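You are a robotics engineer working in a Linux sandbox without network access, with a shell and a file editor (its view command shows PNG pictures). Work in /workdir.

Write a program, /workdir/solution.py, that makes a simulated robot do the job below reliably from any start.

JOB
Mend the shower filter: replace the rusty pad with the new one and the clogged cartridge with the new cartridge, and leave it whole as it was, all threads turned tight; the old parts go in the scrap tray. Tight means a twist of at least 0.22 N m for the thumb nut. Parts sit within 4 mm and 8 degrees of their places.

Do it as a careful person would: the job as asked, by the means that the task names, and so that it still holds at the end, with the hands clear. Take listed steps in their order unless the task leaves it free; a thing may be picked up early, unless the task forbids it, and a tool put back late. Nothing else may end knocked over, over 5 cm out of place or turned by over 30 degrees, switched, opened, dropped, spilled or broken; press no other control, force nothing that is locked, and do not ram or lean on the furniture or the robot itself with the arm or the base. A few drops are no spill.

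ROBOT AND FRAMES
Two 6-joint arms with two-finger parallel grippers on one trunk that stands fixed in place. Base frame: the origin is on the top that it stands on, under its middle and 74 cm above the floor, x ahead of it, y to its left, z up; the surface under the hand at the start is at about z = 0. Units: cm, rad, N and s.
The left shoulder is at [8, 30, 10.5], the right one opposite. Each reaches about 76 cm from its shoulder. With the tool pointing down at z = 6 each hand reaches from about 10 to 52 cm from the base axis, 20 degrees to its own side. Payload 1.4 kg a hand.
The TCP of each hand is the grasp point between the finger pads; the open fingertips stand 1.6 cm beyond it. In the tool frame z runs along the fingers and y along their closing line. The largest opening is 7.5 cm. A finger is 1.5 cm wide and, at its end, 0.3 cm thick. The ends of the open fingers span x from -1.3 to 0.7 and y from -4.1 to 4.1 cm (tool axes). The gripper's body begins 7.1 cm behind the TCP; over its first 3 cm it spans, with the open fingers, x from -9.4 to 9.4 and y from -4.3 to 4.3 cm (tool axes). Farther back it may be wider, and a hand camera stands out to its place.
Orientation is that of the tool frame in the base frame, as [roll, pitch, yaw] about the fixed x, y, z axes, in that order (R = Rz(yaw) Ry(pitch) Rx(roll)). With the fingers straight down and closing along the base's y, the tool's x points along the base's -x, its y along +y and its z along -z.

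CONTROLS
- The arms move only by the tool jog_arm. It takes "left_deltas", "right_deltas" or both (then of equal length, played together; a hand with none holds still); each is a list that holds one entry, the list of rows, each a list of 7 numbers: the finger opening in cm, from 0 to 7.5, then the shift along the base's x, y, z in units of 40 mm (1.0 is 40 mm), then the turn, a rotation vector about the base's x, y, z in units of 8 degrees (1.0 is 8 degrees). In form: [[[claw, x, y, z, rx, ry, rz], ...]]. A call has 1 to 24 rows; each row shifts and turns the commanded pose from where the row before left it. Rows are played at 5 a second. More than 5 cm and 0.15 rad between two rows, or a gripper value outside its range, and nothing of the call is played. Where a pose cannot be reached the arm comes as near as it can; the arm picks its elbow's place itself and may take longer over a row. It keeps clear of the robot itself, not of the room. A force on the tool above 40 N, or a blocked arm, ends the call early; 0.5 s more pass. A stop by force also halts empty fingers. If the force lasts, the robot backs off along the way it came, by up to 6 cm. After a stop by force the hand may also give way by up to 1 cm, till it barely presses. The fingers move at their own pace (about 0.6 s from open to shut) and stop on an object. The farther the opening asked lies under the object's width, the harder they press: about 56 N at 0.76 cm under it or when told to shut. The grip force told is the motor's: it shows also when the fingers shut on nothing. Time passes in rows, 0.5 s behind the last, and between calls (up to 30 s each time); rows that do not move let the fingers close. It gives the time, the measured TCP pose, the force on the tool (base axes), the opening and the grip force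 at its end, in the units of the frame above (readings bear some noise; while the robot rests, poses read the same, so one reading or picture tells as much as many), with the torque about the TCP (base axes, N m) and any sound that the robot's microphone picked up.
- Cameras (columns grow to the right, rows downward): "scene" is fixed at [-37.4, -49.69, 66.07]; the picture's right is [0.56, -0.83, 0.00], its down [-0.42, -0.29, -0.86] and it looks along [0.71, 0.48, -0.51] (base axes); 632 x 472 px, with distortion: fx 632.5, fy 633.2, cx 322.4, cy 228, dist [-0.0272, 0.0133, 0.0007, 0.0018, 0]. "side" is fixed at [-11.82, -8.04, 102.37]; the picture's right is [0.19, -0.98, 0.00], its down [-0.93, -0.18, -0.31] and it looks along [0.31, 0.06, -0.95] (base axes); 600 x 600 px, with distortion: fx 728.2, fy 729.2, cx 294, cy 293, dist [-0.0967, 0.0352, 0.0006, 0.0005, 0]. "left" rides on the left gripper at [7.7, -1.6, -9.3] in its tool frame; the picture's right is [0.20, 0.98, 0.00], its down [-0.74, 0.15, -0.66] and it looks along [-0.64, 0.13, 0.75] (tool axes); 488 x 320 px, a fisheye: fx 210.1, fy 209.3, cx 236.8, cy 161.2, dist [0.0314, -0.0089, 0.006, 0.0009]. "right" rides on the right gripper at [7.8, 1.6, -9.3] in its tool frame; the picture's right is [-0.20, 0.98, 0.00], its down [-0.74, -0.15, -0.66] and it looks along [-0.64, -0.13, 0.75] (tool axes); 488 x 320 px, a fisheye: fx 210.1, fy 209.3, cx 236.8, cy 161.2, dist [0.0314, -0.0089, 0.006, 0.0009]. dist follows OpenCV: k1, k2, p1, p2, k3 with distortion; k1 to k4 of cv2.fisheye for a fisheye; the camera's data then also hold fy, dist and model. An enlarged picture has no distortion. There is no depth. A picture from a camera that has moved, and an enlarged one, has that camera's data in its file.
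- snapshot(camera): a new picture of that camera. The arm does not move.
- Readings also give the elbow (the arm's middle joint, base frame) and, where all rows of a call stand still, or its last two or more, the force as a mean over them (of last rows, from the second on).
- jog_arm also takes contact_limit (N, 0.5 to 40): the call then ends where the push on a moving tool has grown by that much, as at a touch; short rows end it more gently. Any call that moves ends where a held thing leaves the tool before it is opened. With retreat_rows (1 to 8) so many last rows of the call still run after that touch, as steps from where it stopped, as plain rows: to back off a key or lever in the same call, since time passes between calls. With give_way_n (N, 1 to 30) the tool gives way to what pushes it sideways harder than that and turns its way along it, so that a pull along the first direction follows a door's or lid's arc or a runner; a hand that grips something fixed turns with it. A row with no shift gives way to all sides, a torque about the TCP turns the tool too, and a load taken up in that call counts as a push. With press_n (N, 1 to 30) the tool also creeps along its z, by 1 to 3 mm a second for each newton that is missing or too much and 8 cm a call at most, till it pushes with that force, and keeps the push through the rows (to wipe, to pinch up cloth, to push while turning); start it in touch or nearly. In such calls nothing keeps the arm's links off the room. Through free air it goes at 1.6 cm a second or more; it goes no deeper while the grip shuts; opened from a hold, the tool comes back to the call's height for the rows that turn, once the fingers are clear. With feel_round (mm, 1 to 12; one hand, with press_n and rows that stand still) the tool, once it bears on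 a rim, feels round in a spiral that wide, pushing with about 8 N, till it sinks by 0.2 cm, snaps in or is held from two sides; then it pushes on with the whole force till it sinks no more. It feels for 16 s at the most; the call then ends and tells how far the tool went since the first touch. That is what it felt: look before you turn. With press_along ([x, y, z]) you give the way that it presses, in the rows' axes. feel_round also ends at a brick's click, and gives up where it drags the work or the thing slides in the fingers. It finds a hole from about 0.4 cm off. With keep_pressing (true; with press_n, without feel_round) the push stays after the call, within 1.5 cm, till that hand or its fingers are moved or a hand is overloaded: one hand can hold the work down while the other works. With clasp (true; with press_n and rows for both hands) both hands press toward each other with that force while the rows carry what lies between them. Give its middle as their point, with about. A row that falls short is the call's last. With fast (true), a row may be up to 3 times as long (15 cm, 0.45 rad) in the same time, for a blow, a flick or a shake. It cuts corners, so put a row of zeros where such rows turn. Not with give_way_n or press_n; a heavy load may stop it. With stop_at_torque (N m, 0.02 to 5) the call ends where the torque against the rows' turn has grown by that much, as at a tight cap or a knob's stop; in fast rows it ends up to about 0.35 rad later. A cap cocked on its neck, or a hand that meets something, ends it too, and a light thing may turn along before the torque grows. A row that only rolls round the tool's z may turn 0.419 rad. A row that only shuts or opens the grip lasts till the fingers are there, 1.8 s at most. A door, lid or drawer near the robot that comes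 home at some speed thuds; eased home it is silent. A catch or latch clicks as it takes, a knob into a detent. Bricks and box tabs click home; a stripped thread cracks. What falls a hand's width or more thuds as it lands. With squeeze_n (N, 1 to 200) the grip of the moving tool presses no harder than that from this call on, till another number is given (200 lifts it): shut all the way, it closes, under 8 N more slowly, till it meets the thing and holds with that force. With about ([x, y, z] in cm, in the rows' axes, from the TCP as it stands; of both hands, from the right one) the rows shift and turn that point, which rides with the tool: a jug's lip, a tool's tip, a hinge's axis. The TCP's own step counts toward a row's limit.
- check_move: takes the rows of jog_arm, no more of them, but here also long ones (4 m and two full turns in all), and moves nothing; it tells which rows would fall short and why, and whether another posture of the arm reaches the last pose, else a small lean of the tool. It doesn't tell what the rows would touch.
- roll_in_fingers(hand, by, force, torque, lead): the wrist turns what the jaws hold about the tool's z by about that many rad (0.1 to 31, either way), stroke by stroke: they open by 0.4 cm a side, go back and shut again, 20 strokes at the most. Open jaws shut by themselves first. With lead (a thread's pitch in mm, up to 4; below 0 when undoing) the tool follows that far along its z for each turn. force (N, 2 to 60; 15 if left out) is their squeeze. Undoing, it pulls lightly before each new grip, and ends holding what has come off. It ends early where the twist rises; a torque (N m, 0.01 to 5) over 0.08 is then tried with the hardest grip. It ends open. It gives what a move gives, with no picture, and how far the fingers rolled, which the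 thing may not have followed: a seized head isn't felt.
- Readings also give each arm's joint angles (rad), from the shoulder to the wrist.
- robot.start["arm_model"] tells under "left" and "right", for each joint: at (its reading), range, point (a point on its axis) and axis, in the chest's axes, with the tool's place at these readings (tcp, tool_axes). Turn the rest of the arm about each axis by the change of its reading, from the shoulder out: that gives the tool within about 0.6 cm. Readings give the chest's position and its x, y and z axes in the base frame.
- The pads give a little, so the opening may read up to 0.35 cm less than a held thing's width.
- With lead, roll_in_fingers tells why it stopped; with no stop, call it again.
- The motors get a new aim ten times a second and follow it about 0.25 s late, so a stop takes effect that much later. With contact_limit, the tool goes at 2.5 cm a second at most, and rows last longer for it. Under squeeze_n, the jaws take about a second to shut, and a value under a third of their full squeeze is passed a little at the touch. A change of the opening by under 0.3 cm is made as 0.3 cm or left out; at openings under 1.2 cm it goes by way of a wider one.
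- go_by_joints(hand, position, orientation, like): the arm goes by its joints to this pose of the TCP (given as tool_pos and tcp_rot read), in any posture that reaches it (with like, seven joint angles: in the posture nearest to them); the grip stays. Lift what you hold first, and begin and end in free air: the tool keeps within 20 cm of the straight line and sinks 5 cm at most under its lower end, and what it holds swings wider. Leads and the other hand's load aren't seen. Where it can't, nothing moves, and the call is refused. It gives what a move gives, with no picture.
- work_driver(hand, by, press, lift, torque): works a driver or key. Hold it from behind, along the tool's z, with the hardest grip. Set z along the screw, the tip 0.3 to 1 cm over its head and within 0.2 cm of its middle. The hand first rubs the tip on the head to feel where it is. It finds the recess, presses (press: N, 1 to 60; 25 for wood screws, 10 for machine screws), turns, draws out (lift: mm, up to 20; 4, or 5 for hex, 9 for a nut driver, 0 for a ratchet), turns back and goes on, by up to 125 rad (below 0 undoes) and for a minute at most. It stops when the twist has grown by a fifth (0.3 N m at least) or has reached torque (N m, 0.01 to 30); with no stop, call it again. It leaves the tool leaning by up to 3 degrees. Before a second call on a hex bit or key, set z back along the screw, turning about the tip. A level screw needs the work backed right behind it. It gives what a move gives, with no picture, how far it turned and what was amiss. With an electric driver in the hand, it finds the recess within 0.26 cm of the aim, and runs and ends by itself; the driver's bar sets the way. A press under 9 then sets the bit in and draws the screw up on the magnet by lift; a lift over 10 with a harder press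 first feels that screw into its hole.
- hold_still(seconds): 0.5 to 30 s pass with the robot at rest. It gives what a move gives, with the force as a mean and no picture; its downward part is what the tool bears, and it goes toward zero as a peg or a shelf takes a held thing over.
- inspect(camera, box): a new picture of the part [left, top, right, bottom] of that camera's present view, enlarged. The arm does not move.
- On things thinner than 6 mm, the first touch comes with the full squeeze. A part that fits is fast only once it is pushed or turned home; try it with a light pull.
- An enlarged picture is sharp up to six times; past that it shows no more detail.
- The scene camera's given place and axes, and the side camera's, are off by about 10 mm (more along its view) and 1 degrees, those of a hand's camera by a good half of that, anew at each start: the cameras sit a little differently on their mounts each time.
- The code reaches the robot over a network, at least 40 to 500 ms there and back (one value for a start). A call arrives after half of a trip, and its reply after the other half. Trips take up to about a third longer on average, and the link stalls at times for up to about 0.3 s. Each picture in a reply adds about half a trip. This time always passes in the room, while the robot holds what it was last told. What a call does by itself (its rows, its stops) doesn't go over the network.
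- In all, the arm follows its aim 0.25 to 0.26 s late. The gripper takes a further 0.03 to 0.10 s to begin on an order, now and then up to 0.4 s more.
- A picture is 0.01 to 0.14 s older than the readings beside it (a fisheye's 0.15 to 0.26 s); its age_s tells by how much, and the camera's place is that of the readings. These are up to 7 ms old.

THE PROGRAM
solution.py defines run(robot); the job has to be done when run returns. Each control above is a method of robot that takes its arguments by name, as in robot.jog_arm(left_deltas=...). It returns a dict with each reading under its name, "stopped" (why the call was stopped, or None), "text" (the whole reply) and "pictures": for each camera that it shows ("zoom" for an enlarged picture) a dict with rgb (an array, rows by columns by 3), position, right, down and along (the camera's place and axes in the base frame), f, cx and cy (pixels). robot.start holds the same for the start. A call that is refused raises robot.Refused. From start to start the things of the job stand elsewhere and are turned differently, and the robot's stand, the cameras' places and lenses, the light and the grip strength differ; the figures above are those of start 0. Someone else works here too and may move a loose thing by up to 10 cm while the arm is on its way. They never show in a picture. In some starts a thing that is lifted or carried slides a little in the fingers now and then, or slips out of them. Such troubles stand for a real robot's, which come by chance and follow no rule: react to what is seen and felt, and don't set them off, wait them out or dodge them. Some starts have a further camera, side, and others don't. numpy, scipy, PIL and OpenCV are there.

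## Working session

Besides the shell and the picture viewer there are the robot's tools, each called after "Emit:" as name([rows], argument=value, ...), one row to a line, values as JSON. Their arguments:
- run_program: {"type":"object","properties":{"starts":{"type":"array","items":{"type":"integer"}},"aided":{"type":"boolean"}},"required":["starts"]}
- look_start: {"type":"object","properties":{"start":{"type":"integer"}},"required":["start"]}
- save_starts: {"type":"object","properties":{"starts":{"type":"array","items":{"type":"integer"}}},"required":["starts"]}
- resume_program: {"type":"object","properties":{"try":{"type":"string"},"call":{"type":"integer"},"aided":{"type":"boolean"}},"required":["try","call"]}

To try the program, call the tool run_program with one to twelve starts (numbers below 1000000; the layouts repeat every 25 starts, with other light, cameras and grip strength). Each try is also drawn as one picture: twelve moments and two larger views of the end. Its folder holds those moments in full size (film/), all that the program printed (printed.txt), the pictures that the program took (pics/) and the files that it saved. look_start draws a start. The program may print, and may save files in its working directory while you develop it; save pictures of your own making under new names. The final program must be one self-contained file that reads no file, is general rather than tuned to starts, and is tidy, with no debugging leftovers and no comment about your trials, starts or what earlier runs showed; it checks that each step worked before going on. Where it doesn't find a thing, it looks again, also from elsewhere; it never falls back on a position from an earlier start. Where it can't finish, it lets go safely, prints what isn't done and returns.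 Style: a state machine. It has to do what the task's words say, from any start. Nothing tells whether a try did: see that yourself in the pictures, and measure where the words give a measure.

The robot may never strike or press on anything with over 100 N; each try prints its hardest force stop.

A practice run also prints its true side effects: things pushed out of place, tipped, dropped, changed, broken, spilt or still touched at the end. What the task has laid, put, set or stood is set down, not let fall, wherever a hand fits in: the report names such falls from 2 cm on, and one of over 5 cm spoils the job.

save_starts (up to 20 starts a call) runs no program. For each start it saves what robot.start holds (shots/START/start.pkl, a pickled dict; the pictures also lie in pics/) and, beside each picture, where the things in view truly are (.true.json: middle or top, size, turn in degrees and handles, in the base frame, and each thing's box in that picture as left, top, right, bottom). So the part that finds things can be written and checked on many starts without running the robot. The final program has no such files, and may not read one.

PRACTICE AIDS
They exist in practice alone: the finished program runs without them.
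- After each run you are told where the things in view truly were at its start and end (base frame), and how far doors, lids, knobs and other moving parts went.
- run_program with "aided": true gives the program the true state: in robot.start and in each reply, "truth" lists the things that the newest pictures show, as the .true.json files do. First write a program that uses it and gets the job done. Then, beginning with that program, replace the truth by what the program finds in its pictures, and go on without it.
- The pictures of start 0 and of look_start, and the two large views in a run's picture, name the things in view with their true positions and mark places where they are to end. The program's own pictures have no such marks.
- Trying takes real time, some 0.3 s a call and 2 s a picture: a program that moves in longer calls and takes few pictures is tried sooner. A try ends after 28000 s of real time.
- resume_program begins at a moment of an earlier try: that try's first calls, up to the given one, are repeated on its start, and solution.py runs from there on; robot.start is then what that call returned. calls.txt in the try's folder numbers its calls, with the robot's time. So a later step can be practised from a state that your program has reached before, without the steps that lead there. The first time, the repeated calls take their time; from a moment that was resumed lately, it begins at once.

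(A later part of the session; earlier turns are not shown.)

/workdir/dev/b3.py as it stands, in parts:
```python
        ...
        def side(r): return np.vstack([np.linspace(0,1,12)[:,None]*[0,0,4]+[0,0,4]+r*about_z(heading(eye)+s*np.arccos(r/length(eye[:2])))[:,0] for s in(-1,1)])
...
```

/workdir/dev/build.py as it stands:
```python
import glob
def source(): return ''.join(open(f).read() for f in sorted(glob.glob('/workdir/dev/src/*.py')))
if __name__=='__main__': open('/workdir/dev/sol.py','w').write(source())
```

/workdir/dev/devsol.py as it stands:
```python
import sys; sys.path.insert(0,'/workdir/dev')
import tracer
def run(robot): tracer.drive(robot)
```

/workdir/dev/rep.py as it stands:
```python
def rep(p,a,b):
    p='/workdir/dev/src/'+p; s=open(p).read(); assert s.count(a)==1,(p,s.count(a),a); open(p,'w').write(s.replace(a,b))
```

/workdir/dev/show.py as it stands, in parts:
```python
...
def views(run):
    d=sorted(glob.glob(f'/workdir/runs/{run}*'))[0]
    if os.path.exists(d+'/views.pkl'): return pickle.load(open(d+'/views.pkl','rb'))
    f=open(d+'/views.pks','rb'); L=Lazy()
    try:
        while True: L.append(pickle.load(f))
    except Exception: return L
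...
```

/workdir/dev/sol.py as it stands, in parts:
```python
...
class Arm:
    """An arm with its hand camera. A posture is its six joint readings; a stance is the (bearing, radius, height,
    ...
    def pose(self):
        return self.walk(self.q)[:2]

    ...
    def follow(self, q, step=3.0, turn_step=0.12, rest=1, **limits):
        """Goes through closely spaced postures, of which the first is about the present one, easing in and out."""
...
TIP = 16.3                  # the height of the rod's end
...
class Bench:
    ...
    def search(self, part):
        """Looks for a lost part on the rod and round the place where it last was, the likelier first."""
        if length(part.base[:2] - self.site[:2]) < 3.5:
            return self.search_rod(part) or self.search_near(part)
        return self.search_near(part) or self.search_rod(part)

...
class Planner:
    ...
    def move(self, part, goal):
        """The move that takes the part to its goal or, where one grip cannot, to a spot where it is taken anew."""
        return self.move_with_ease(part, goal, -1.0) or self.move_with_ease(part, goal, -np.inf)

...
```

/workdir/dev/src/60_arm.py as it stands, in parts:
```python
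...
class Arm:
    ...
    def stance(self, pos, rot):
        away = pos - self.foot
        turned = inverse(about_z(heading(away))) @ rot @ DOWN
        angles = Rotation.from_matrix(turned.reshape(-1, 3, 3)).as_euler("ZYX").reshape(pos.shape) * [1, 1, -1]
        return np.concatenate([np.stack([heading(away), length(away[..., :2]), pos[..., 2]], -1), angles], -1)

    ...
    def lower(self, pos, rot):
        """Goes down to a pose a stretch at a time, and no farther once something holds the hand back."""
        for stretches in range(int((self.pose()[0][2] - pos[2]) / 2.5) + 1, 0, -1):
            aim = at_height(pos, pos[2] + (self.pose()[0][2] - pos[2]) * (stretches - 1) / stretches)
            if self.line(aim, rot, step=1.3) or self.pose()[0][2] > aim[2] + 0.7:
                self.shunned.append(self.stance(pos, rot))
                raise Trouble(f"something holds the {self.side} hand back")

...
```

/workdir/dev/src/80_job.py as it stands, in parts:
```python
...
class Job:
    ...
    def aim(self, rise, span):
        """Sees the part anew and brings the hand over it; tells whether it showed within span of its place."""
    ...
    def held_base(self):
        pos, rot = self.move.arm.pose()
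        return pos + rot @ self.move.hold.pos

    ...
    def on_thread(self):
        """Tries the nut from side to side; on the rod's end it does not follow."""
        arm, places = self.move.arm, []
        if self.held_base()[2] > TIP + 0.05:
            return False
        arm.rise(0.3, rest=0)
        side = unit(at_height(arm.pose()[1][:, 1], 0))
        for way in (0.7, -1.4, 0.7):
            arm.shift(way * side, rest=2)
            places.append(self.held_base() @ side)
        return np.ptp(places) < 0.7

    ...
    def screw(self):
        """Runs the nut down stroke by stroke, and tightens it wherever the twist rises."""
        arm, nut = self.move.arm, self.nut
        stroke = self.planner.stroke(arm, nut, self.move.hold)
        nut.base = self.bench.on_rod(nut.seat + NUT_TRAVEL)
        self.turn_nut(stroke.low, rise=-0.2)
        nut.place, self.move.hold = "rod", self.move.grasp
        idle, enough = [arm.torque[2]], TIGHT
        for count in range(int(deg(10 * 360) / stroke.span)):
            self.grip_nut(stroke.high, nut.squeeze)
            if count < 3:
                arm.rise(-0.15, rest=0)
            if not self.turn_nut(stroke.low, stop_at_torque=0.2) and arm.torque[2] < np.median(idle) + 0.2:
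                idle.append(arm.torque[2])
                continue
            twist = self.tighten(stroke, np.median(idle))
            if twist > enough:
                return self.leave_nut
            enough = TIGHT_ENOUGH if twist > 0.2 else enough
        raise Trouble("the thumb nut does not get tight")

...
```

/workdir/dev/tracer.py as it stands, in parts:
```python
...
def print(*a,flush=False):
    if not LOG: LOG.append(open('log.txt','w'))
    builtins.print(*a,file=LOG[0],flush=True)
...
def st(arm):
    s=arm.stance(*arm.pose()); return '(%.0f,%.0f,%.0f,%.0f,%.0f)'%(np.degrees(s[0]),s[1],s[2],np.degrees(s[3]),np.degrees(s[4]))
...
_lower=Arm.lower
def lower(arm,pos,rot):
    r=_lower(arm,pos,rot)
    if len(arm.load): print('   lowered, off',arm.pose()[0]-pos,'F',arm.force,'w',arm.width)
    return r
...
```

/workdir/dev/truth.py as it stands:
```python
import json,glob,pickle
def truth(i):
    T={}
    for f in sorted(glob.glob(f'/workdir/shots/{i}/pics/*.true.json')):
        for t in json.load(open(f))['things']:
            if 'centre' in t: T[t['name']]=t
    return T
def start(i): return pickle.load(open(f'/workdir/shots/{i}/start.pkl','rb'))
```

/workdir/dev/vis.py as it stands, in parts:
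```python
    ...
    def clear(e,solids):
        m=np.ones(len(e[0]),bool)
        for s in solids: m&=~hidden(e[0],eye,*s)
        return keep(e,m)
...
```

View /workdir/runs/049_start302/film.png

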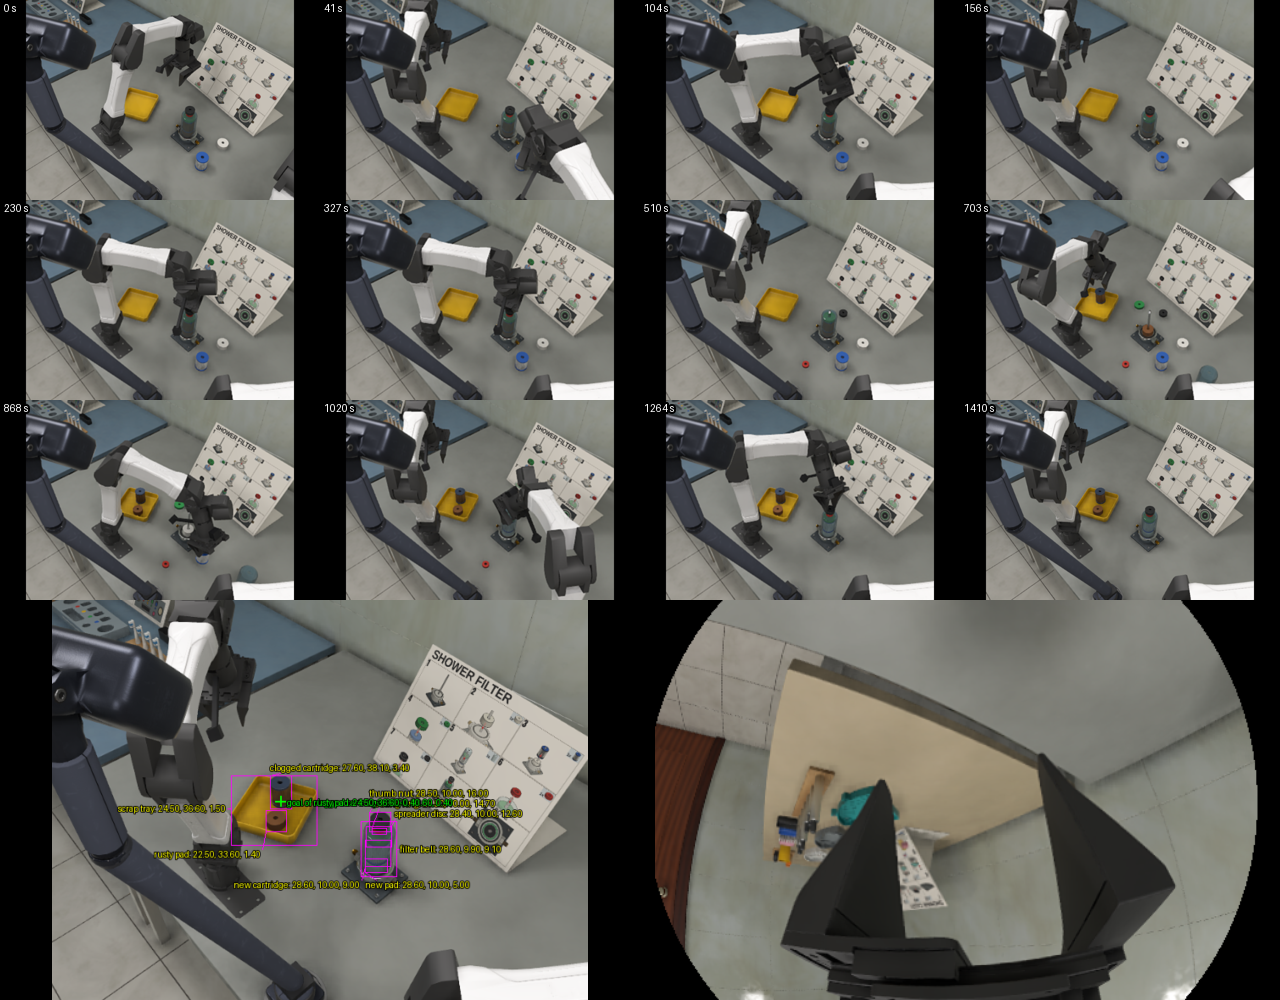

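```bash
cd /workdir/runs/049_start302; ls; ls pics | wc -l; head -5 calls.txt | cut -c1-300; grep -n -i "stop\|block" calls.txt | cut -c1-200 | head
```

```text
calls.txt
film
film.png
pics
printed.txt
solution.py
210
1 3.0 s jog_arm
2 3.3 s inspect
3 6.7 s jog_arm
4 7.0 s inspect
5 11.0 s jog_arm
```

```bash
cd /workdir/dev && cp devsol.py ../solution.py; cat lg rs
```

```text
#!/bin/bash
# lg run pattern count
grep -v -E 'TEXT|square' /workdir/runs/$1/log.txt | awk "/$2/{f=1} f" | grep -v -E "${4:-zzzz}" | head -$3 | sed -E 's/ +/ /g; s/ real[0-9]+ cpu[0-9]+//; s/\[ /[/g' | cut -c1-160
#!/bin/bash
# rs run ckname stop-expression
cat > /workdir/solution.py <<EOT
import sys; sys.path.insert(0,'/workdir/dev')
import tracer
def run(robot): tracer.drive(robot, ck='/workdir/runs/$1/$2.pkl', stop=lambda j,n: $3)
EOT
```

Emit:
run_program(starts=[301,302], aided=true)

```text
start 301: the program ran to its end; ended at 1194 s after 650 calls; force stops 0; side effects: none; picture: runs/050_start301/film.png
truly, at the start (base frame, cm): new pad middle [38.8, -12.2, 1.0], turned -55.0 degrees; new cartridge middle [35.5, -29.9, 3.0], turned 179.0 degrees; spreader disc middle [28.5, -15.0, 12.6], turned -90.0 degrees; filter bell middle [28.5, -15.0, 9.1], turned -90.0 degrees; sealing ring middle [28.5, -15.0, 14.6], turned -90.0 degrees; thumb nut middle [28.5, -15.0, 16.0], turned -90.0 degrees; rusty pad middle [28.5, -15.0, 5.0], turned -90.0 degrees; clogged cartridge middle [28.5, -15.0, 9.0], turned -90.0 degrees; scrap tray top [27.9, 14.4, 0.4], turned -75.0 degrees; scrap tray middle [27.9, 14.4, 1.5], turned -75.0 degrees; leaflet middle [58.5, -5.7, 13.3], turned -78.0 degrees
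truly, at the end (base frame, cm): new pad middle [28.5, -15.0, 5.0], turned 172.0 degrees; new cartridge middle [28.4, -15.1, 9.0], turned -151.0 degrees; spreader disc middle [28.4, -15.1, 12.6], turned -90.0 degrees; filter bell middle [28.5, -15.1, 9.1], turned -90.0 degrees; sealing ring middle [28.5, -15.1, 14.7], turned -91.0 degrees; thumb nut middle [28.5, -15.0, 16.0], turned -42.0 degrees; rusty pad middle [27.0, 17.0, 1.4], turned 51.0 degrees; clogged cartridge middle [28.4, 10.9, 3.4], turned -18.0 degrees; scrap tray top [27.9, 14.4, 0.4], turned -75.0 degrees; scrap tray middle [27.9, 14.4, 1.5], turned -75.0 degrees
!! 650 The filter is mended.
end: calls 650 t 1194.1 real 1344 cpu 30 setbacks 0

start 302: the program ran to its end; ended at 1678 s after 869 calls; force stops 0; side effects: none; picture: runs/050_start302/film.png
truly, at the start (base frame, cm): new pad middle [36.0, -1.6, 1.0], turned -17.0 degrees; new cartridge middle [23.3, -2.0, 3.0], turned 151.0 degrees; spreader disc middle [28.5, 10.0, 12.6], turned -90.0 degrees; filter bell middle [28.5, 10.0, 9.1], turned -90.0 degrees; sealing ring middle [28.5, 10.0, 14.6], turned -90.0 degrees; thumb nut middle [28.5, 10.0, 16.0], turned -90.0 degrees; rusty pad middle [28.5, 10.0, 5.0], turned -90.0 degrees; clogged cartridge middle [28.5, 10.0, 9.0], turned -90.0 degrees; scrap tray top [24.5, 36.6, 0.4], turned -63.0 degrees; scrap tray middle [24.5, 36.6, 1.5], turned -63.0 degrees; leaflet middle [60.2, 12.4, 13.3], turned -97.0 degrees
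truly, at the end (base frame, cm): new pad middle [28.6, 10.0, 5.0], turned 117.0 degrees; new cartridge middle [28.5, 9.9, 9.0], turned -159.0 degrees; spreader disc middle [28.5, 10.0, 12.6], turned -85.0 degrees; filter bell middle [28.5, 10.1, 9.1], turned -87.0 degrees; sealing ring middle [28.5, 10.1, 14.6], turned -87.0 degrees; thumb nut middle [28.5, 10.0, 16.0], turned 74.0 degrees; rusty pad middle [22.3, 33.7, 1.4], turned 166.0 degrees; clogged cartridge middle [27.8, 38.0, 3.4], turned -30.0 degrees; scrap tray top [24.5, 36.6, 0.4], turned -63.0 degrees; scrap tray middle [24.5, 36.6, 1.5], turned -63.0 degrees
!! 592 screw: the fingers shut to 0.0 cm, and not on the thumb nut
!! 636 take: the thumb nut is not where it was
!! 869 The filter is mended.
end: calls 869 t 1677.3 real 1810 cpu 46 setbacks 2
```

```bash
cd /workdir/dev && grep -n "take thumb nut" ../runs/050_start302/log.txt; ./lg 050_start302 "take thumb nut.*table>rod" 50
```

```text
51:[73 t163 real125 cpu18] take thumb nut left rod>table [43. 14.  0.] tilt -25 
175:[563 t1075 real1150 cpu32] take thumb nut left table>rod [29.83 10.11 15.1 ] tilt -25 
236:[631 t1180 real1256 cpu41] take thumb nut right table>table [15. -7.  0.] tilt -44 pitch 180>-90 tilt2 34
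246:[641 t1203 real1279 cpu43] take thumb nut right table>table [15.  10.5  0. ] tilt -47 pitch 0>0 tilt2 -47
257:[669 t1252 real1326 cpu44] take thumb nut right table>rod [29.83 10.11 15.1 ] tilt -35 
[563 t1075] take thumb nut left table>rod [29.83 10.11 15.1 ] tilt -25 
 look l thumb nut v92 0.87/71 at [43.26 13.91 0.09] moved [0.09 0.03 0.06] | true [42.1 13.7 0.9] tilt 0 err [1.16 0.21 0.09]
 look l thumb nut v93 0.88/72 at [43.28 13.88 0.04] moved [0.03 -0.04 -0.04] | true [42.1 13.7 0.9] tilt 0 err [1.18 0.18 0.04]
[572 t1088] lift
[574 t1091] thread
 hand l thumb nut v94 0.90/60 shift [-0.12 -0.05 0.05] turn [-0.04 -0.24] w 3.35 | true [31.4 13.4 18.6] tilt 0 err [1.2 0.28 0.02]
 sink -1.32 did [0.02 -0.02 -0.25] base-rod [0.11 -0.02 16.38] F [-0.49 0.34 5.08]
 hand l thumb nut v95 0.88/60 shift [0.11 0.02 -0.05] turn [0.19 -0.98] w 3.35 | true [28.7 9.9 17.2] tilt 2 err [1.31 0.16 0.03]
 shift [0.45 0.54 0. ] did [0.18 0.14 0.02] F [-1.4 -0.06 2.25]
 shift [-0.9 -1.07 -0. ] did [-0.41 -0.49 -0.01] F [-0.08 0.72 1.29]
 shift [0.45 0.54 0. ] did [0.11 0.06 0.02] F [-1.64 0.14 3.34]
 on_thread True base [0.07 -0.39 16.38]
[587 t1111] screw
!! 592 screw: the fingers shut to 0.0 cm, and not on the thumb nut
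 swings -45/-0.03/-0.01 | true [5.9 -4. 0.9] tilt 0
[592 t1122] recover
[594 t1125] review
 look l thumb nut v96 0.15/71 NONE | true [5.9 -4. 0.9] tilt 0 err [23.6 13.96 15.33]
 look l thumb nut v97 0.06/72 NONE | true [5.9 -4. 0.9] tilt 0 err [23.87 14.36 15.35]
 look l thumb nut v98 0.13/70 NONE | true [5.9 -4. 0.9] tilt 0 err [23.69 14.1 15.33]
 look r thumb nut v99 0.06/71 NONE | true [5.9 -4. 0.9] tilt 0 err [23.62 14.37 15.47]
 look r thumb nut v100 0.27/71 NONE | true [5.9 -4. 0.9] tilt 0 err [23.87 13.74 15.2 ]
 look r thumb nut v101 0.14/72 NONE | true [5.9 -4. 0.9] tilt 0 err [24.25 14.1 15.41]
 snap l (-26,24,15,3,-14) v102
 look l thumb nut v103 0.24/72 NONE | true [5.9 -4. 0.9] tilt 0 err [22.44 18.09 0.08]
 look l thumb nut p180 v104 0.19/70 NONE | true [5.9 -4. 0.9] tilt 0 err [21.62 17.57 -0.19]
 look l thumb nut v105 0.14/70 NONE | true [5.9 -4. 0.9] tilt 0 err [25.65 18.34 0.22]
 look l thumb nut p180 v106 0.17/70 NONE | true [5.9 -4. 0.9] tilt 0 err [26.48 17.93 -0.03]
 look l thumb nut v107 0.14/71 NONE | true [5.9 -4. 0.9] tilt 0 err [20.31 11.13 -0.18]
 look l thumb nut p180 v108 0.20/71 NONE | true [5.9 -4. 0.9] tilt 0 err [20.22 11. -0.17]
 look l thumb nut v109 0.07/71 NONE | true [5.9 -4. 0.9] tilt 0 err [25.89 34.98 0.13]
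 look l thumb nut p180 v110 0.08/71 NONE | true [5.9 -4. 0.9] tilt 0 err [25.89 35.03 0.01]
 look l thumb nut p90 v111 0.46/39 NONE | true [5.9 -4. 0.9] tilt 0 err [26.11 35.01 1.05]
 look l thumb nut p-90 v112 0.25/56 NONE | true [5.9 -4. 0.9] tilt 0 err [26.57 34.51 1.07]
 look l thumb nut p90 v113 0.29/55 NONE | true [5.9 -4. 0.9] tilt 0 err [25.73 18.17 0.85]
 look l thumb nut p-90 v114 0.33/54 NONE | true [5.9 -4. 0.9] tilt 0 err [25.46 17.76 0.84]
 look l thumb nut p90 v115 0.38/37 NONE | true [5.9 -4. 0.9] tilt 0 err [23.74 33.19 0.94]
 look l thumb nut p-90 v116 0.39/31 NONE | true [5.9 -4. 0.9] tilt 0 err [23.6 33.63 0.95]
 look l thumb nut p90 v117 0.35/37 NONE | true [5.9 -4. 0.9] tilt 0 err [20.16 31.15 0.93]
 look l thumb nut p-90 v118 0.43/37 NONE | true [5.9 -4. 0.9] tilt 0 err [20.22 31.74 0.94]
 snap l (-55,27,15,58,-22) v119
 look l thumb nut v120 0.24/71 NONE | true [5.9 -4. 0.9] tilt 0 err [21.51 10.86 0.03]
 look l thumb nut p180 v121 0.23/71 NONE | true [5.9 -4. 0.9] tilt 0 err [22.15 10.52 -0.03]
 look l thumb nut v122 0.13/70 NONE | true [5.9 -4. 0.9] tilt 0 err [20.52 31.83 0.01]
 look l thumb nut p180 v123 0.07/70 NONE | true [5.9 -4. 0.9] tilt 0 err [20.28 31.5 0.07]
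 look l thumb nut v124 0.13/71 NONE | true [5.9 -4. 0.9] tilt 0 err [21.4 18.06 0.13]
 look l thumb nut p180 v125 0.13/71 NONE | true [5.9 -4. 0.9] tilt 0 err [20.07 17.29 -0.02]
 look l thumb nut v126 0.17/70 NONE | true [5.9 -4. 0.9] tilt 0 err [12.63 37.58 0.1 ]
 look l thumb nut p180 v127 0.17/71 NONE | true [5.9 -4. 0.9] tilt 0 err [13.55 37.95 0.07]
 look l thumb nut p90 v128 0.25/56 NONE | true [5.9 -4. 0.9] tilt 0 err [47.91 -5.35 0.87]
```

```bash
cd /workdir/dev && cat pv.py; cat g11.py; grep -E "^\[.*(take)" ../runs/050_start302/log.txt | sed -E 's/ +/ /g; s/ real[0-9]+ cpu[0-9]+//'; ls ../runs/049_start302/pics | head -5; cat ../runs/049_start302/pics/*005*.json | head -c 800
```

```text
import sys,cv2,glob,numpy as np; from mont import mont; from dbg import label
r=sys.argv[1]; ims=[]
for n in sys.argv[2].split(','):
    f=glob.glob('/workdir/runs/%s/pics/%03d_*.png'%(r,int(n)))[0]; ims.append(label((255*(cv2.imread(f)[...,::-1]/255.)**.7).astype(np.uint8),n))
mont(ims,'a',int(sys.argv[3]),int(sys.argv[4]))
from t1 import *
import sys
run=sys.argv[1]; V=views(run); ims=[]
P={p.name:p for p in B.parts}
for i in eval(sys.argv[2]):
    e=V[i]
    if e['tag'][:3] in('at ','in '):
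        p=replace(P[e['name']],pitch=e.get('pitch',0),place='hand' if e['tag'][0]=='i' else 'table'); im=overlay(asview(e),p.edges,e['rot'],e['pos'])
    else: im=pic(e)
    ims.append(label(im,str(i)))
mont(ims,'a',int(sys.argv[3]),int(sys.argv[4]))
[73 t163] take thumb nut left rod>table [43. 14. 0.] tilt -25 
[221 t511] take sealing ring left rod>table [15. 7. 0.] tilt -25 
[242 t544] take filter bell right rod>table [ 32.5 -17.5 0. ] tilt -38 
[282 t608] take spreader disc left rod>table [39.5 24.5 0. ] tilt -25 
[307 t650] take clogged cartridge left rod>tray [28.64 38.17 0.4 ] tilt -25 
[336 t697] take rusty pad left rod>table [43. 38.5 0. ] tilt 20 
[366 t755] take rusty pad left table>tray [23.54 33.73 0.4 ] tilt -25 
[395 t805] take new pad left table>rod [29.83 10.11 4. ] tilt 20 
[433 t867] take new cartridge left table>rod [29.83 10.11 6. ] tilt -25 
[467 t917] take spreader disc left table>rod [29.83 10.11 12. ] tilt -25 
[494 t960] take filter bell right table>rod [29.83 10.11 4. ] tilt -38 
[537 t1036] take sealing ring left table>rod [29.83 10.11 14.2 ] tilt -25 
[563 t1075] take thumb nut left table>rod [29.83 10.11 15.1 ] tilt -25 
[631 t1180] take thumb nut right table>table [15. -7. 0.] tilt -44 pitch 180>-90 tilt2 34
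[641 t1203] take thumb nut right table>table [15. 10.5 0. ] tilt -47 pitch 0>0 tilt2 -47
[669 t1252] take thumb nut right table>rod [29.83 10.11 15.1 ] tilt -35 
000_left.json
000_left.png
000_right.json
000_right.png
000_scene.json
{"position": [14.09, -34.62, 29.48], "right": [0.7785, 0.6234, 0.0716], "down": [0.2255, -0.3844, 0.8952], "along": [0.5856, -0.6807, -0.44], "f": 605.1, "cx": 244.9, "cy": 287.6, "age_s": 0.226}
```

```bash
cd /workdir/dev && cat > n3.py <<'E'
import glob,re,numpy as np
num=lambda s: np.array([float(x) for x in re.findall(r'-?\d+\.?\d*(?:e-?\d+)?',s)])
rows=[]
for f in sorted(glob.glob('/workdir/runs/0[3-9]*/log.txt')):
    L=open(f).read().split('\n')
    for i,l in enumerate(L):
        if 'on_thread' in l:
            j=i
            while 'sink' not in L[j]: j-=1
            blk=L[j:i+1]; sh=[num(x) for x in blk if x.strip().startswith('shift')]
            hand=[x for x in blk if 'hand' in x]; tr=re.search(r'true (\[.*?\]) tilt (\S+)',hand[-1]) if hand else None
            hs=re.search(r'shift (\[.*?\])',hand[-1]) if hand else None
            s=num(L[j]); z=s[6]+(num(hs.group(1))[2] if hs else 0)
            mv=[x[3:6]@x[:3]/np.linalg.norm(x[:3]) for x in sh]; F=[x[6:9]@sh[0][:3]/.7 for x in sh]
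            rows.append((z,'%s %s z%.2f off(%.2f,%.2f) true z %s t%s'%(f.split('/')[3].replace('_start','_'),l.split()[1][0],z,s[4],s[5],num(tr.group(1))[2] if tr else '?',tr.group(2) if tr else '')+' mv '+' '.join('%.2f'%m for m in mv)+' dF %.1f'%(F[0]-F[1] if F else 0)+' zend %.2f'%num(l)[-1]))
for z,r in sorted(rows): print(r)
E
python3 n3.py
```

```text
030_11 T z15.82 off(-0.11,-0.07) true z 16.7 t0 mv 0.13 0.21 0.06 dF -7.8 zend 15.82
050_302 T z15.83 off(-0.11,0.11) true z 16.7 t0 mv -0.03 0.15 0.11 dF -3.6 zend 15.85
030_18 T z15.84 off(-0.14,-0.02) true z 16.7 t0 mv 0.08 0.21 0.12 dF -6.6 zend 15.82
046_227 T z15.87 off(0.01,0.03) true z 16.7 t0 mv 0.06 0.17 0.07 dF -7.3 zend 15.87
050_301 T z15.87 off(0.06,-0.01) true z 16.7 t0 mv 0.17 0.25 0.13 dF -7.4 zend 15.85
039_204 T z15.89 off(-0.03,0.02) true z 16.7 t0 mv 0.08 0.21 0.10 dF -6.5 zend 16.15
030_7 T z15.89 off(-0.04,0.02) true z 16.7 t0 mv 0.09 0.24 0.14 dF -9.0 zend 15.88
036_48 T z15.89 off(-0.05,0.02) true z 16.7 t0 mv 0.14 0.25 0.15 dF -7.2 zend 15.89
036_62 T z15.89 off(-0.01,0.01) true z 16.7 t0 mv 0.08 0.21 0.09 dF -7.7 zend 15.87
030_2 T z15.90 off(-0.01,0.04) true z 16.7 t0 mv 0.07 0.21 0.12 dF -6.2 zend 15.91
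030_8 T z15.90 off(0.01,-0.03) true z 16.7 t0 mv 0.10 0.16 0.05 dF -6.5 zend 15.97
035_46 T z15.90 off(-0.08,0.06) true z 16.7 t0 mv 0.13 0.15 0.05 dF -5.8 zend 15.89
046_228 T z15.90 off(-0.02,0.03) true z 16.7 t0 mv 0.13 0.25 0.12 dF -5.6 zend 15.92
046_232 T z15.90 off(-0.04,-0.04) true z 16.7 t0 mv 0.15 0.25 0.12 dF -6.3 zend 15.85
035_31 T z15.91 off(-0.05,-0.01) true z 16.7 t0 mv 0.08 0.19 0.00 dF -7.5 zend 15.91
035_34 T z15.91 off(0.07,-0.01) true z 16.7 t0 mv 0.11 0.23 0.06 dF -7.4 zend 15.96
046_231 T z15.91 off(-0.05,-0.03) true z 16.7 t0 mv 0.11 0.19 0.05 dF -7.0 zend 15.90
030_1 T z15.92 off(-0.00,0.02) true z 16.7 t0 mv 0.11 0.22 0.11 dF -7.8 zend 15.99
035_41 T z15.92 off(-0.09,0.09) true z 16.7 t0 mv 0.10 0.12 0.03 dF -5.6 zend 15.91
036_43 T z15.92 off(-0.07,0.04) true z 16.7 t0 mv 0.10 0.23 0.10 dF -7.0 zend 15.87
039_206 T z15.92 off(-0.07,-0.04) true z 16.7 t0 mv 0.08 0.22 0.09 dF -7.5 zend 15.90
030_14 T z15.93 off(-0.05,-0.00) true z 16.7 t0 mv 0.13 0.20 0.13 dF -6.2 zend 15.94
035_49 T z15.93 off(-0.08,0.07) true z 16.7 t0 mv 0.11 0.11 -0.05 dF -5.0 zend 15.95
036_47 T z15.93 off(-0.05,-0.03) true z 16.7 t0 mv 0.16 0.24 0.16 dF -8.0 zend 15.92
035_45 T z15.94 off(-0.09,-0.05) true z 16.7 t0 mv 0.14 0.21 0.04 dF -9.9 zend 15.94
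030_17 T z15.95 off(-0.04,0.10) true z 16.7 t0 mv 0.04 0.17 0.10 dF -8.2 zend 15.88
046_225 T z15.99 off(-0.01,0.06) true z 16.7 t0 mv 0.06 0.20 0.07 dF -6.9 zend 15.97
036_42 T z16.00 off(-0.05,0.04) true z 16.7 t0 mv 0.07 0.19 0.10 dF -7.6 zend 15.98
030_5 T z16.03 off(-0.13,0.01) true z 16.7 t0 mv 0.06 0.27 0.17 dF -7.5 zend 15.95
036_60 T z16.06 off(-0.07,0.11) true z 16.7 t0 mv 0.04 0.11 0.03 dF -5.8 zend 16.06
046_229 T z16.25 off(0.01,-0.02) true z 17.1 t0 mv 0.09 0.22 0.06 dF -1.6 zend 16.29
050_302 T z16.33 off(0.11,-0.02) true z 17.2 t2 mv 0.22 0.64 0.12 dF -1.5 zend 16.38
```

```bash
cd /workdir/runs/049_start302; awk '{printf "%s", ($4=="jog_arm"?".":($4=="inspect"?"i":" S"$1"@"$2" "))}' calls.txt; echo; ls pics | grep png | tr '\n' ' ' | cut -c1-1500; cd ../049_start301;  awk '{printf "%s", ($4=="jog_arm"?".":($4=="inspect"?"i":" S"$1"@"$2" "))}' calls.txt
```

```text
.i.i. S6@11.3 i.i.i.i.i..i.i.i. S24@45.8 ii. S28@52.1 . S30@57.7 .. S33@65.5 . S35@70.0 . S37@75.5 .i.i.i.i.i.i.i.i..i..i.i.i.i.i.i... S73@165.2 ..........................................................................................................i..........i..........i...........i.............. S229@538.9 i. S232@544.0 i.. S236@554.8 i. S239@560.6 i.................i.i...........i...........i..........i............i. S310@683.8 .i..........i.................i...........i..i...i.... S365@778.1 .i...........i..i...i......i.....i...........i..i...i.....i.....i.........i..i...i.....i.....i........i..i....... S479@957.1 i. S482@962.5 i.. S486@973.9 i..i....i........i..................i..ii..i...i....i.....i......i..i...i.....i......i.................................................................................................................i.
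000_left.png 000_right.png 000_scene.png 000_side.png 002_zoom.png 005_zoom.png 007_left.png 008_zoom.png 011_zoom.png 014_zoom.png 016_zoom.png 019_zoom.png 023_zoom.png 026_zoom.png 028_zoom.png 030_right.png 031_zoom.png 033_zoom.png 035_right.png 038_right.png 042_left.png 044_left.png 047_left.png 050_zoom.png 052_zoom.png 055_zoom.png 057_zoom.png 060_zoom.png 062_zoom.png 065_zoom.png 068_zoom.png 072_zoom.png 076_zoom.png 079_zoom.png 081_zoom.png 083_zoom.png 086_zoom.png 088_zoom.png 094_left.png 218_zoom.png 229_zoom.png 241_zoom.png 253_zoom.png 270_left.png 271_zoom.png 273_left.png 274_zoom.png 277_right.png 278_zoom.png 280_right.png 281_zoom.png 300_zoom.png 303_zoom.png 315_zoom.png 328_zoom.png 339_zoom.png 353_zoom.png 355_left.png 357_zoom.png 368_zoom.png 388_zoom.png 400_zoom.png 403_zoom.png 407_zoom.png 412_left.png 414_zoom.png 427_zoom.png 430_zoom.png 434_zoom.png 442_zoom.png 448_zoom.png 460_zoom.png 463_zoom.png 467_zoom.png 474_zoom.png 480_zoom.png 490_zoom.png 493_zoom.png 497_zoom.png 504_zoom.png 510_zoom.png 519_zoom.png 522_zoom.png 530_left.png 531_zoom.png 533_left.png 534_zoom.png 538_right.png 539_zoom.png 542_zoom.png 547_zoom.png 556_zoom.png 576_zoom.png 579_zoom.png 580_zoom.png 583_zoom.png 587_zoom.png 592_zoom.png 598_zoom.png 606_zoom.png 609_zoom.png 613_zoom.png 619_zoom.png 626_zoom.png 745_zoom.png 
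.i.i. S6@9.8 i.i.i.i..i.i.i. S22@31.4 i. S25@36.2 . S27@41.4 i..i.i.i.i.i..i.i.i.i.i.i.i.i..i.... S64@118.7 .........................................................................................................i.........i.........i...........i................i.i..........i...........i.........i.............i. S270@521.2 ... S274@532.0 ...i..........i.................i...........i...i...i...... S334@629.2 .i.........i...i...i......i.....i............i...i...i......i......i...........i..i...i.....i........i........i..i....i......ii.i......................i..i....i.....i..................i.ii...i... S530@884.5 i.. S534@893.6 i..i...i....i.....i........i...i...i....i......i.i....i.i.....i.i.....i..........................................................................................................................................................................................................................i.
```

```bash
cd /workdir/dev && python3 - <<'E'
from rep import rep
rep('80_job.py','''        """Tries the nut from side to side; on the rod's end it does not follow."""
        arm, places = self.move.arm, []
        if self.held_base()[2] > TIP + 0.05:
            return False
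''','''        """Tries the nut from side to side; once it has sunk over the rod's end it does not follow."""
        arm, places, sunk = self.move.arm, [], TIP - self.held_base()[2]
        if sunk < -0.05:
            return False
''')
rep('80_job.py','for way in (0.7, -1.4, 0.7):','for way in (0.8, -1.6, 0.8):')
rep('80_job.py','return np.ptp(places) < 0.7','return np.ptp(places) < 0.4 + min(sunk, 0.4)')
s=open('tracer.py').read()
s=s.replace('''def lower(arm,pos,rot):
    r=_lower(arm,pos,rot)
''','''_line=Arm.line; LAG=[]
def line(arm,pos,rot=None,**k):
    r=_line(arm,pos,rot,**k); LAG.append('%.2f/%.0f'%(arm.pose()[0][2]-pos[2],arm.force[2])); return r
Arm.line=line
def lower(arm,pos,rot):
    LAG.clear()
    try: r=_lower(arm,pos,rot)
    finally: print('   lags',arm.side[0],st(arm),' '.join(LAG))
''')
open('tracer.py','w').write(s)
E
python3 build.py; ./rs 050_start302 ck_0242_take "n=='lift'"
```

```text
(no output)
```

Emit:
resume_program(try="050_start302", call=242, aided=true)

```text
start 302: the program ran to its end; ended at 575 s after 16 calls; force stops 0; side effects: sf bell is still touched; picture: runs/051_start302/film.png
truly, at the start (base frame, cm): new pad middle [36.0, -1.6, 1.0], turned -17.0 degrees; new cartridge middle [23.3, -2.0, 3.0], turned 151.0 degrees; spreader disc middle [28.5, 10.0, 12.6], turned -90.0 degrees; filter bell middle [28.5, 10.0, 9.1], turned -90.0 degrees; sealing ring middle [28.5, 10.0, 14.6], turned -90.0 degrees; thumb nut middle [28.5, 10.0, 16.0], turned -90.0 degrees; rusty pad middle [28.5, 10.0, 5.0], turned -90.0 degrees; clogged cartridge middle [28.5, 10.0, 9.0], turned -90.0 degrees; scrap tray top [24.5, 36.6, 0.4], turned -63.0 degrees; scrap tray middle [24.5, 36.6, 1.5], turned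 -63.0 degrees; leaflet middle [60.2, 12.4, 13.3], turned -97.0 degrees
truly, at the end (base frame, cm): new pad middle [36.0, -1.6, 1.0], turned -17.0 degrees; new cartridge middle [23.3, -2.0, 3.0], turned 151.0 degrees; spreader disc middle [28.5, 10.0, 12.6], turned -90.0 degrees; filter bell middle [28.7, 9.9, 9.2], turned -89.0 degrees; sealing ring middle [13.6, 7.0, 0.5], turned -162.0 degrees; thumb nut middle [42.1, 13.7, 0.9], turned -69.0 degrees; rusty pad middle [28.6, 10.0, 5.0], turned -90.0 degrees; clogged cartridge middle [28.6, 10.0, 9.0], turned -90.0 degrees; scrap tray top [24.5, 36.6, 0.4], turned -63.0 degrees; scrap tray middle [24.5, 36.6, 1.5], turned -63.0 degrees; leaflet middle [60.2, 12.4, 13.3], turned -97.0 degrees
end: calls 258 t 574.7 real 19 cpu 0 setbacks 0
```

```bash
cd /workdir/dev && ./lg $(ls ../runs | tail -1) clock 20; python3 pv.py 049_start302 519,522,530,542,547,556 3 330
```

```text
clock 11:24:26
[242 t545] take filter bell right rod>table [32.5 -17.5 0. ] tilt -38 
 lags r (59,46,11,0,-38) 0.14/-0 -0.06/0 0.10/1 -0.09/0 0.59/1 0.11/0
[258 t575] lift
end: calls 258 t 574.7 real 19 cpu 0 setbacks 0
```

View /workdir/view/a.png

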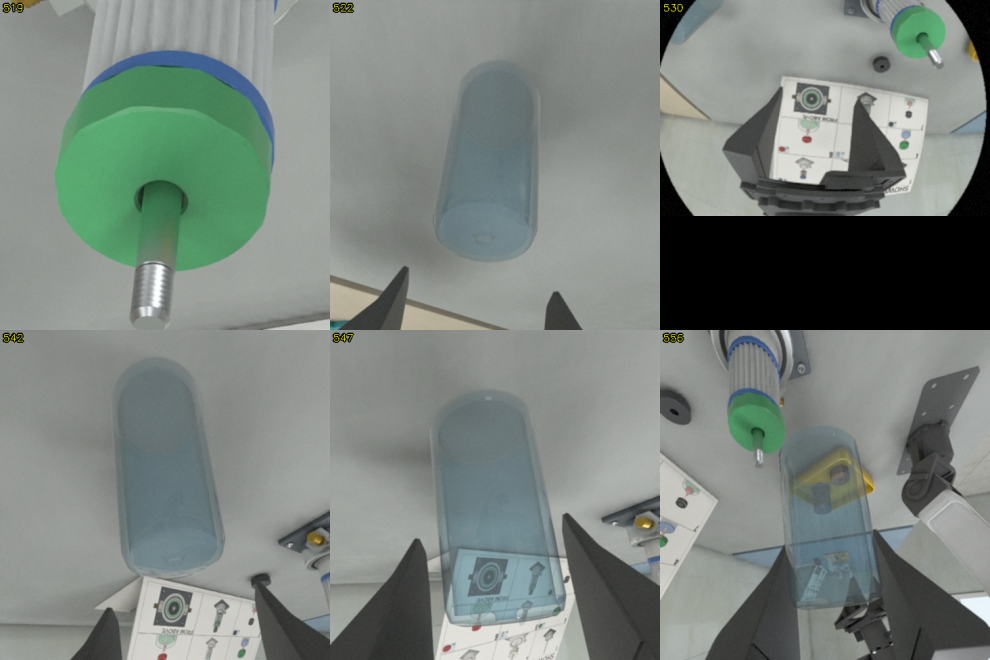

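```bash
cd /workdir/dev && ls ../runs/049_start301/pics | grep png | tr '\n' ' ' | sed 's/_zoom.png//g; s/.png//g' | cut -c200-; 
```

```text
39 257 259 271 284 294 309 311_right 315_left 320 331 350 363 367 371 379_right 381 391 395 399 407 413 426 430 435 442 449 461 465 469 475 484 493 496 502 509 510 512 536 539 544 550 570 572 573 577 581_left 582 585_right 586 589 593 598 605 614 618 622 627 634 636 642 644 650 652 658 883 
```

```bash
cd /workdir/dev && python3 pv.py 049_start301 502,509,512,550,572,627,636,644 4 300
```

```text
(no output)
```

View /workdir/view/a.png

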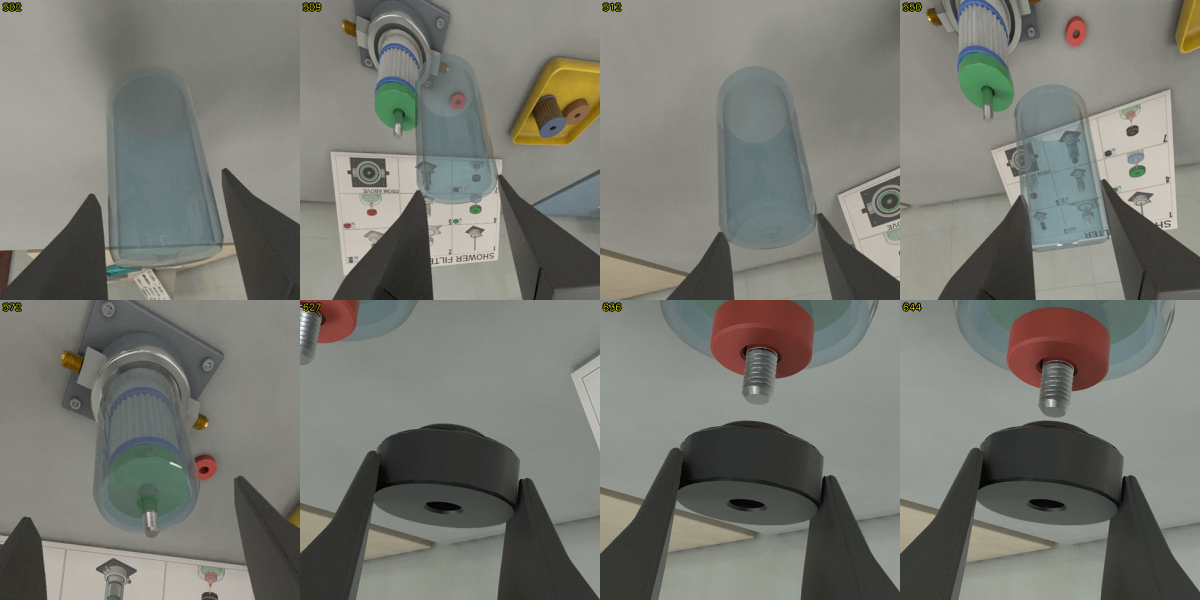

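```bash
cd /workdir/runs/049_start301; awk 'NR>596{printf "%.1f ", $2-p} {p=$2}' calls.txt; echo; grep -A3 "] screw" ../050_start301/log.txt | cut -c1-900; grep -h "tighten" ../0[3-5]*/log.txt | awk '{printf "%s ", $2}'
```

```text
0.1 1.4 0.1 1.3 1.3 1.3 1.2 2.3 0.1 1.0 1.2 1.3 1.2 2.6 1.1 2.8 1.1 1.4 0.9 3.3 1.0 3.0 1.3 0.8 3.3 1.0 2.9 0.9 0.8 1.3 0.8 3.3 0.8 3.0 1.2 3.3 1.0 3.0 0.8 0.9 1.2 3.9 1.0 2.8 0.9 0.8 1.3 3.3 0.8 2.9 0.8 0.9 0.8 1.3 3.2 1.1 2.8 0.9 0.9 1.6 3.7 1.0 3.1 0.8 1.5 3.3 1.0 2.8 1.3 3.3 1.0 2.9 0.8 1.5 3.2 1.1 2.9 1.2 3.3 1.0 2.9 0.8 1.3 3.3 0.8 2.9 0.8 0.9 0.8 1.3 3.2 1.1 2.8 0.9 0.8 1.3 3.2 0.9 2.8 0.9 1.2 3.3 1.1 2.8 1.3 3.2 1.1 2.8 0.8 0.9 1.2 3.3 1.0 2.9 0.9 1.4 3.2 1.1 2.8 1.3 3.2 1.1 2.9 0.8 0.9 0.8 1.3 3.2 1.0 3.1 0.9 0.8 1.3 3.2 1.1 2.9 0.9 1.5 3.2 1.1 2.9 1.3 3.2 1.1 2.8 0.9 0.8 1.0 1.5 3.2 1.1 2.8 1.0 0.9 0.9 1.2 4.1 1.1 2.8 0.9 0.8 0.8 1.3 3.2 1.1 2.8 0.9 0.8 1.3 3.3 0.8 2.9 0.8 1.3 3.2 1.1 2.8 1.3 3.2 1.1 2.8 1.3 3.2 1.1 2.8 0.9 0.9 1.0 1.3 3.3 1.1 2.8 0.9 0.9 0.9 1.5 3.6 1.1 2.8 0.8 1.3 3.2 1.1 2.9 1.2 3.2 1.1 2.9 0.8 0.8 0.9 1.3 1.9 1.1 1.8 0.9 1.5 1.3 1.3 1.2 1.3 1.3 1.2 1.3 1.0 1.9 1.3 0.1 5.2 
[542 t926 real1034 cpu29] screw
   STOP r 633 stopped in row 10 (right hand): the torque grew by the amount asked; the commanded pose is now the measured one (32,27,18,13,-26)
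   TEXT 633 stopped in row 10 (right hand): the torque grew by the amount asked; the commanded pose is now the measured one
   tighten 0.56 idle 0.04 w 3.48 nut z 15.13
0.62 0.55 0.52 0.53 0.46 0.51 0.01 0.59 0.00 0.54 0.46 0.47 0.54 0.01 0.50 0.49 0.47 0.49 0.51 0.53 0.50 0.46 0.50 0.48 0.56 0.51 
```

```bash
cd /workdir/dev && python3 - <<'E'
from rep import rep
rep('60_arm.py','''        """Goes down to a pose a stretch at a time, and no farther once something holds the hand back."""
''','''        """Goes down to a pose a stretch at a time, and no farther once more than friction holds the hand back."""
        lag = max(0.7, 0.022 * self.stance(pos, rot)[1])
''')
rep('60_arm.py','self.pose()[0][2] > aim[2] + 0.7:','self.pose()[0][2] > aim[2] + lag:')
rep('80_job.py','''            if twist > enough:
                return self.leave_nut
''','''            if twist > enough:
                print(f"The thumb nut has taken a twist of {twist:.2f} N m.")
                return self.leave_nut
''')
E
python3 build.py; grep -E "square tray|^\[|!!|DROP" ../runs/046_start232/log.txt | sed -E 's/ +/ /g; s/ real[0-9]+ cpu[0-9]+//; s/\[\(.*\)\]//' | cut -c1-140 | grep -v -E "lift$|set_down$|thread$|seat$"
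```

```text
[0 t0] calibrate
[27 t61] survey
 square tray_model v17 1.00/48 [20.22 12.32 -1.13]  | true [20.5 12.6 1.5] tilt 0
[35 t74] refine
 square tray_model v39 1.00/39 [19.89 12.33 -1.12]  | true [20.5 12.6 1.5] tilt 0
[72 t165] take thumb nut right rod>table [ 36. -31.5 0. ] tilt -25 
[77 t181] unscrew
[184 t456] take sealing ring right rod>table [15. -7. 0.] tilt -25 
[202 t484] take filter bell left rod>table [39.5 21. 0. ] tilt -38 
[236 t540] take spreader disc right rod>table [ 22. -31.5 0. ] tilt -25 
[259 t576] take clogged cartridge right rod>tray [21.27 9.45 0.4 ] tilt -25 
DROPPED clogged cartridge from [25. -6. 20.]
!! 274 set_down: dropped
[274 t608] recover
[275 t610] review
[303 t663] take clogged cartridge right table>table [ 18.5 -42. 0. ] tilt -30 pitch -90>0 tilt2 50
[330 t711] find
[336 t720] take clogged cartridge right table>tray [21.27 9.45 0.4 ] tilt -25 
 square tray_model v76 0.25/24 None  | true [19.7 14.1 1.5] tilt 0
 square tray_model v78 1.00/42 [18.82 13.77 -1.28]  | true [19.7 14.1 1.5] tilt 0
 square tray_model v80 0.33/24 None  | true [19.7 14.1 1.5] tilt 0
 square tray_model v82 1.00/42 [18.76 13.77 0.3 ]  | true [19.7 14.1 1.5] tilt 0
[378 t816] take rusty pad right rod>table [ 18.5 -42. 0. ] tilt 20 
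[407 t866] take rusty pad right table>tray [16.28 16.35 0.4 ] tilt -25 
 square tray_model v90 0.46/24 None  | true [19.7 14.1 1.5] tilt 0
 square tray_model v92 1.00/42 [19.17 13.8 1.87]  | true [19.7 14.1 1.5] tilt 0
[440 t937] find
[446 t952] take new pad right table>rod [ 27.65 -15.35 4. ] tilt 20 
[480 t1011] take new cartridge right table>rod [ 27.65 -15.35 6. ] tilt -25 
DROPPED new cartridge from [ 26. -10. 17.]
!! 492 thread: dropped
[492 t1036] recover
[493 t1038] review
[518 t1082] roll
[531 t1109] review
[559 t1160] take new cartridge right table>table [ 29. -42. 0.] tilt -41 pitch -90>0 tilt2 50
[589 t1212] find
[592 t1214] take new cartridge right table>rod [ 27.65 -15.35 6. ] tilt -25 
[624 t1263] take spreader disc right table>rod [ 27.65 -15.35 12. ] tilt -25 
[652 t1303] take filter bell left table>rod [ 27.65 -15.35 4. ] tilt -38 
[695 t1371] find
[699 t1380] take sealing ring right table>rod [ 27.65 -15.35 14.2 ] tilt -25 
[727 t1420] take thumb nut right table>rod [ 27.65 -15.35 15.1 ] tilt -25 
[750 t1455] screw
```

```bash
cd /workdir/dev && python3 - <<'E'
from t1 import *
V=views('046_start232'); last=None
for i,e in enumerate(V):
    t=e.get('truth',{}).get('scrap tray')
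    if t and e.get('n',0)<345 and e.get('n',0)>180: print(i,e.get('n'),e['tag'][:20],t['centre'],t['yaw'],e['truth']['clogged cartridge']['centre'])
E
```

```text
41 184 at thumb nut [20.5, 12.6, 1.5] -63.0 [28.5, -15.0, 9.0]
42 192 in sealing ring [20.5, 12.6, 1.5] -63.0 [28.5, -15.0, 9.0]
43 202 at sealing ring [20.5, 12.6, 1.5] -63.0 [28.5, -15.0, 9.0]
44 221 in filter bell [20.5, 12.6, 1.5] -63.0 [28.5, -15.0, 9.0]
45 223 in filter bell [20.5, 12.6, 1.5] -63.0 [28.5, -15.0, 9.0]
46 236 at filter bell [20.5, 12.6, 1.5] -63.0 [28.5, -15.0, 9.0]
47 249 in spreader disc [20.5, 12.6, 1.5] -63.0 [28.5, -15.0, 9.0]
48 259 at spreader disc [20.5, 12.6, 1.5] -63.0 [28.5, -15.0, 9.0]
49 273 in clogged cartridge [20.5, 12.6, 1.5] -63.0 [28.6, -15.1, 20.8]
50 277 snap [19.7, 14.1, 1.5] -72.0 [17.5, -0.1, 2.2]
51 278 at clogged cartridge [19.7, 14.1, 1.5] -72.0 [17.5, -0.1, 2.2]
52 279 at clogged cartridge [19.7, 14.1, 1.5] -72.0 [17.5, -0.1, 2.2]
53 282 snap [19.7, 14.1, 1.5] -72.0 [17.5, -0.1, 2.2]
54 283 at thumb nut [19.7, 14.1, 1.5] -72.0 [17.5, -0.1, 2.2]
55 283 at thumb nut [19.7, 14.1, 1.5] -72.0 [17.5, -0.1, 2.2]
56 286 snap [19.7, 14.1, 1.5] -72.0 [17.5, -0.1, 2.2]
57 287 at sealing ring [19.7, 14.1, 1.5] -72.0 [17.5, -0.1, 2.2]
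58 291 snap [19.7, 14.1, 1.5] -72.0 [17.5, -0.1, 2.2]
59 292 at filter bell [19.7, 14.1, 1.5] -72.0 [17.5, -0.1, 2.2]
60 292 at filter bell [19.7, 14.1, 1.5] -72.0 [17.5, -0.1, 2.2]
61 296 snap [19.7, 14.1, 1.5] -72.0 [17.5, -0.1, 2.2]
62 297 at spreader disc [19.7, 14.1, 1.5] -72.0 [17.5, -0.1, 2.2]
63 299 snap [19.7, 14.1, 1.5] -72.0 [17.5, -0.1, 2.2]
64 300 at new pad [19.7, 14.1, 1.5] -72.0 [17.5, -0.1, 2.2]
65 302 snap [19.7, 14.1, 1.5] -72.0 [17.5, -0.1, 2.2]
66 303 at new cartridge [19.7, 14.1, 1.5] -72.0 [17.5, -0.1, 2.2]
67 306 at clogged cartridge [19.7, 14.1, 1.5] -72.0 [17.5, -0.1, 2.2]
68 310 at clogged cartridge [19.7, 14.1, 1.5] -72.0 [17.5, -0.1, 2.2]
69 332 snap [19.7, 14.1, 1.5] -72.0 [19.9, -42.0, 3.0]
70 333 at clogged cartridge [19.7, 14.1, 1.5] -72.0 [19.9, -42.0, 3.0]
71 335 snap [19.7, 14.1, 1.5] -72.0 [19.9, -42.0, 3.0]
72 336 at clogged cartridge [19.7, 14.1, 1.5] -72.0 [19.9, -42.0, 3.0]
73 339 at clogged cartridge [19.7, 14.1, 1.5] -72.0 [19.9, -42.0, 3.0]
74 343 at clogged cartridge [19.7, 14.1, 1.5] -72.0 [19.9, -42.0, 3.0]
```

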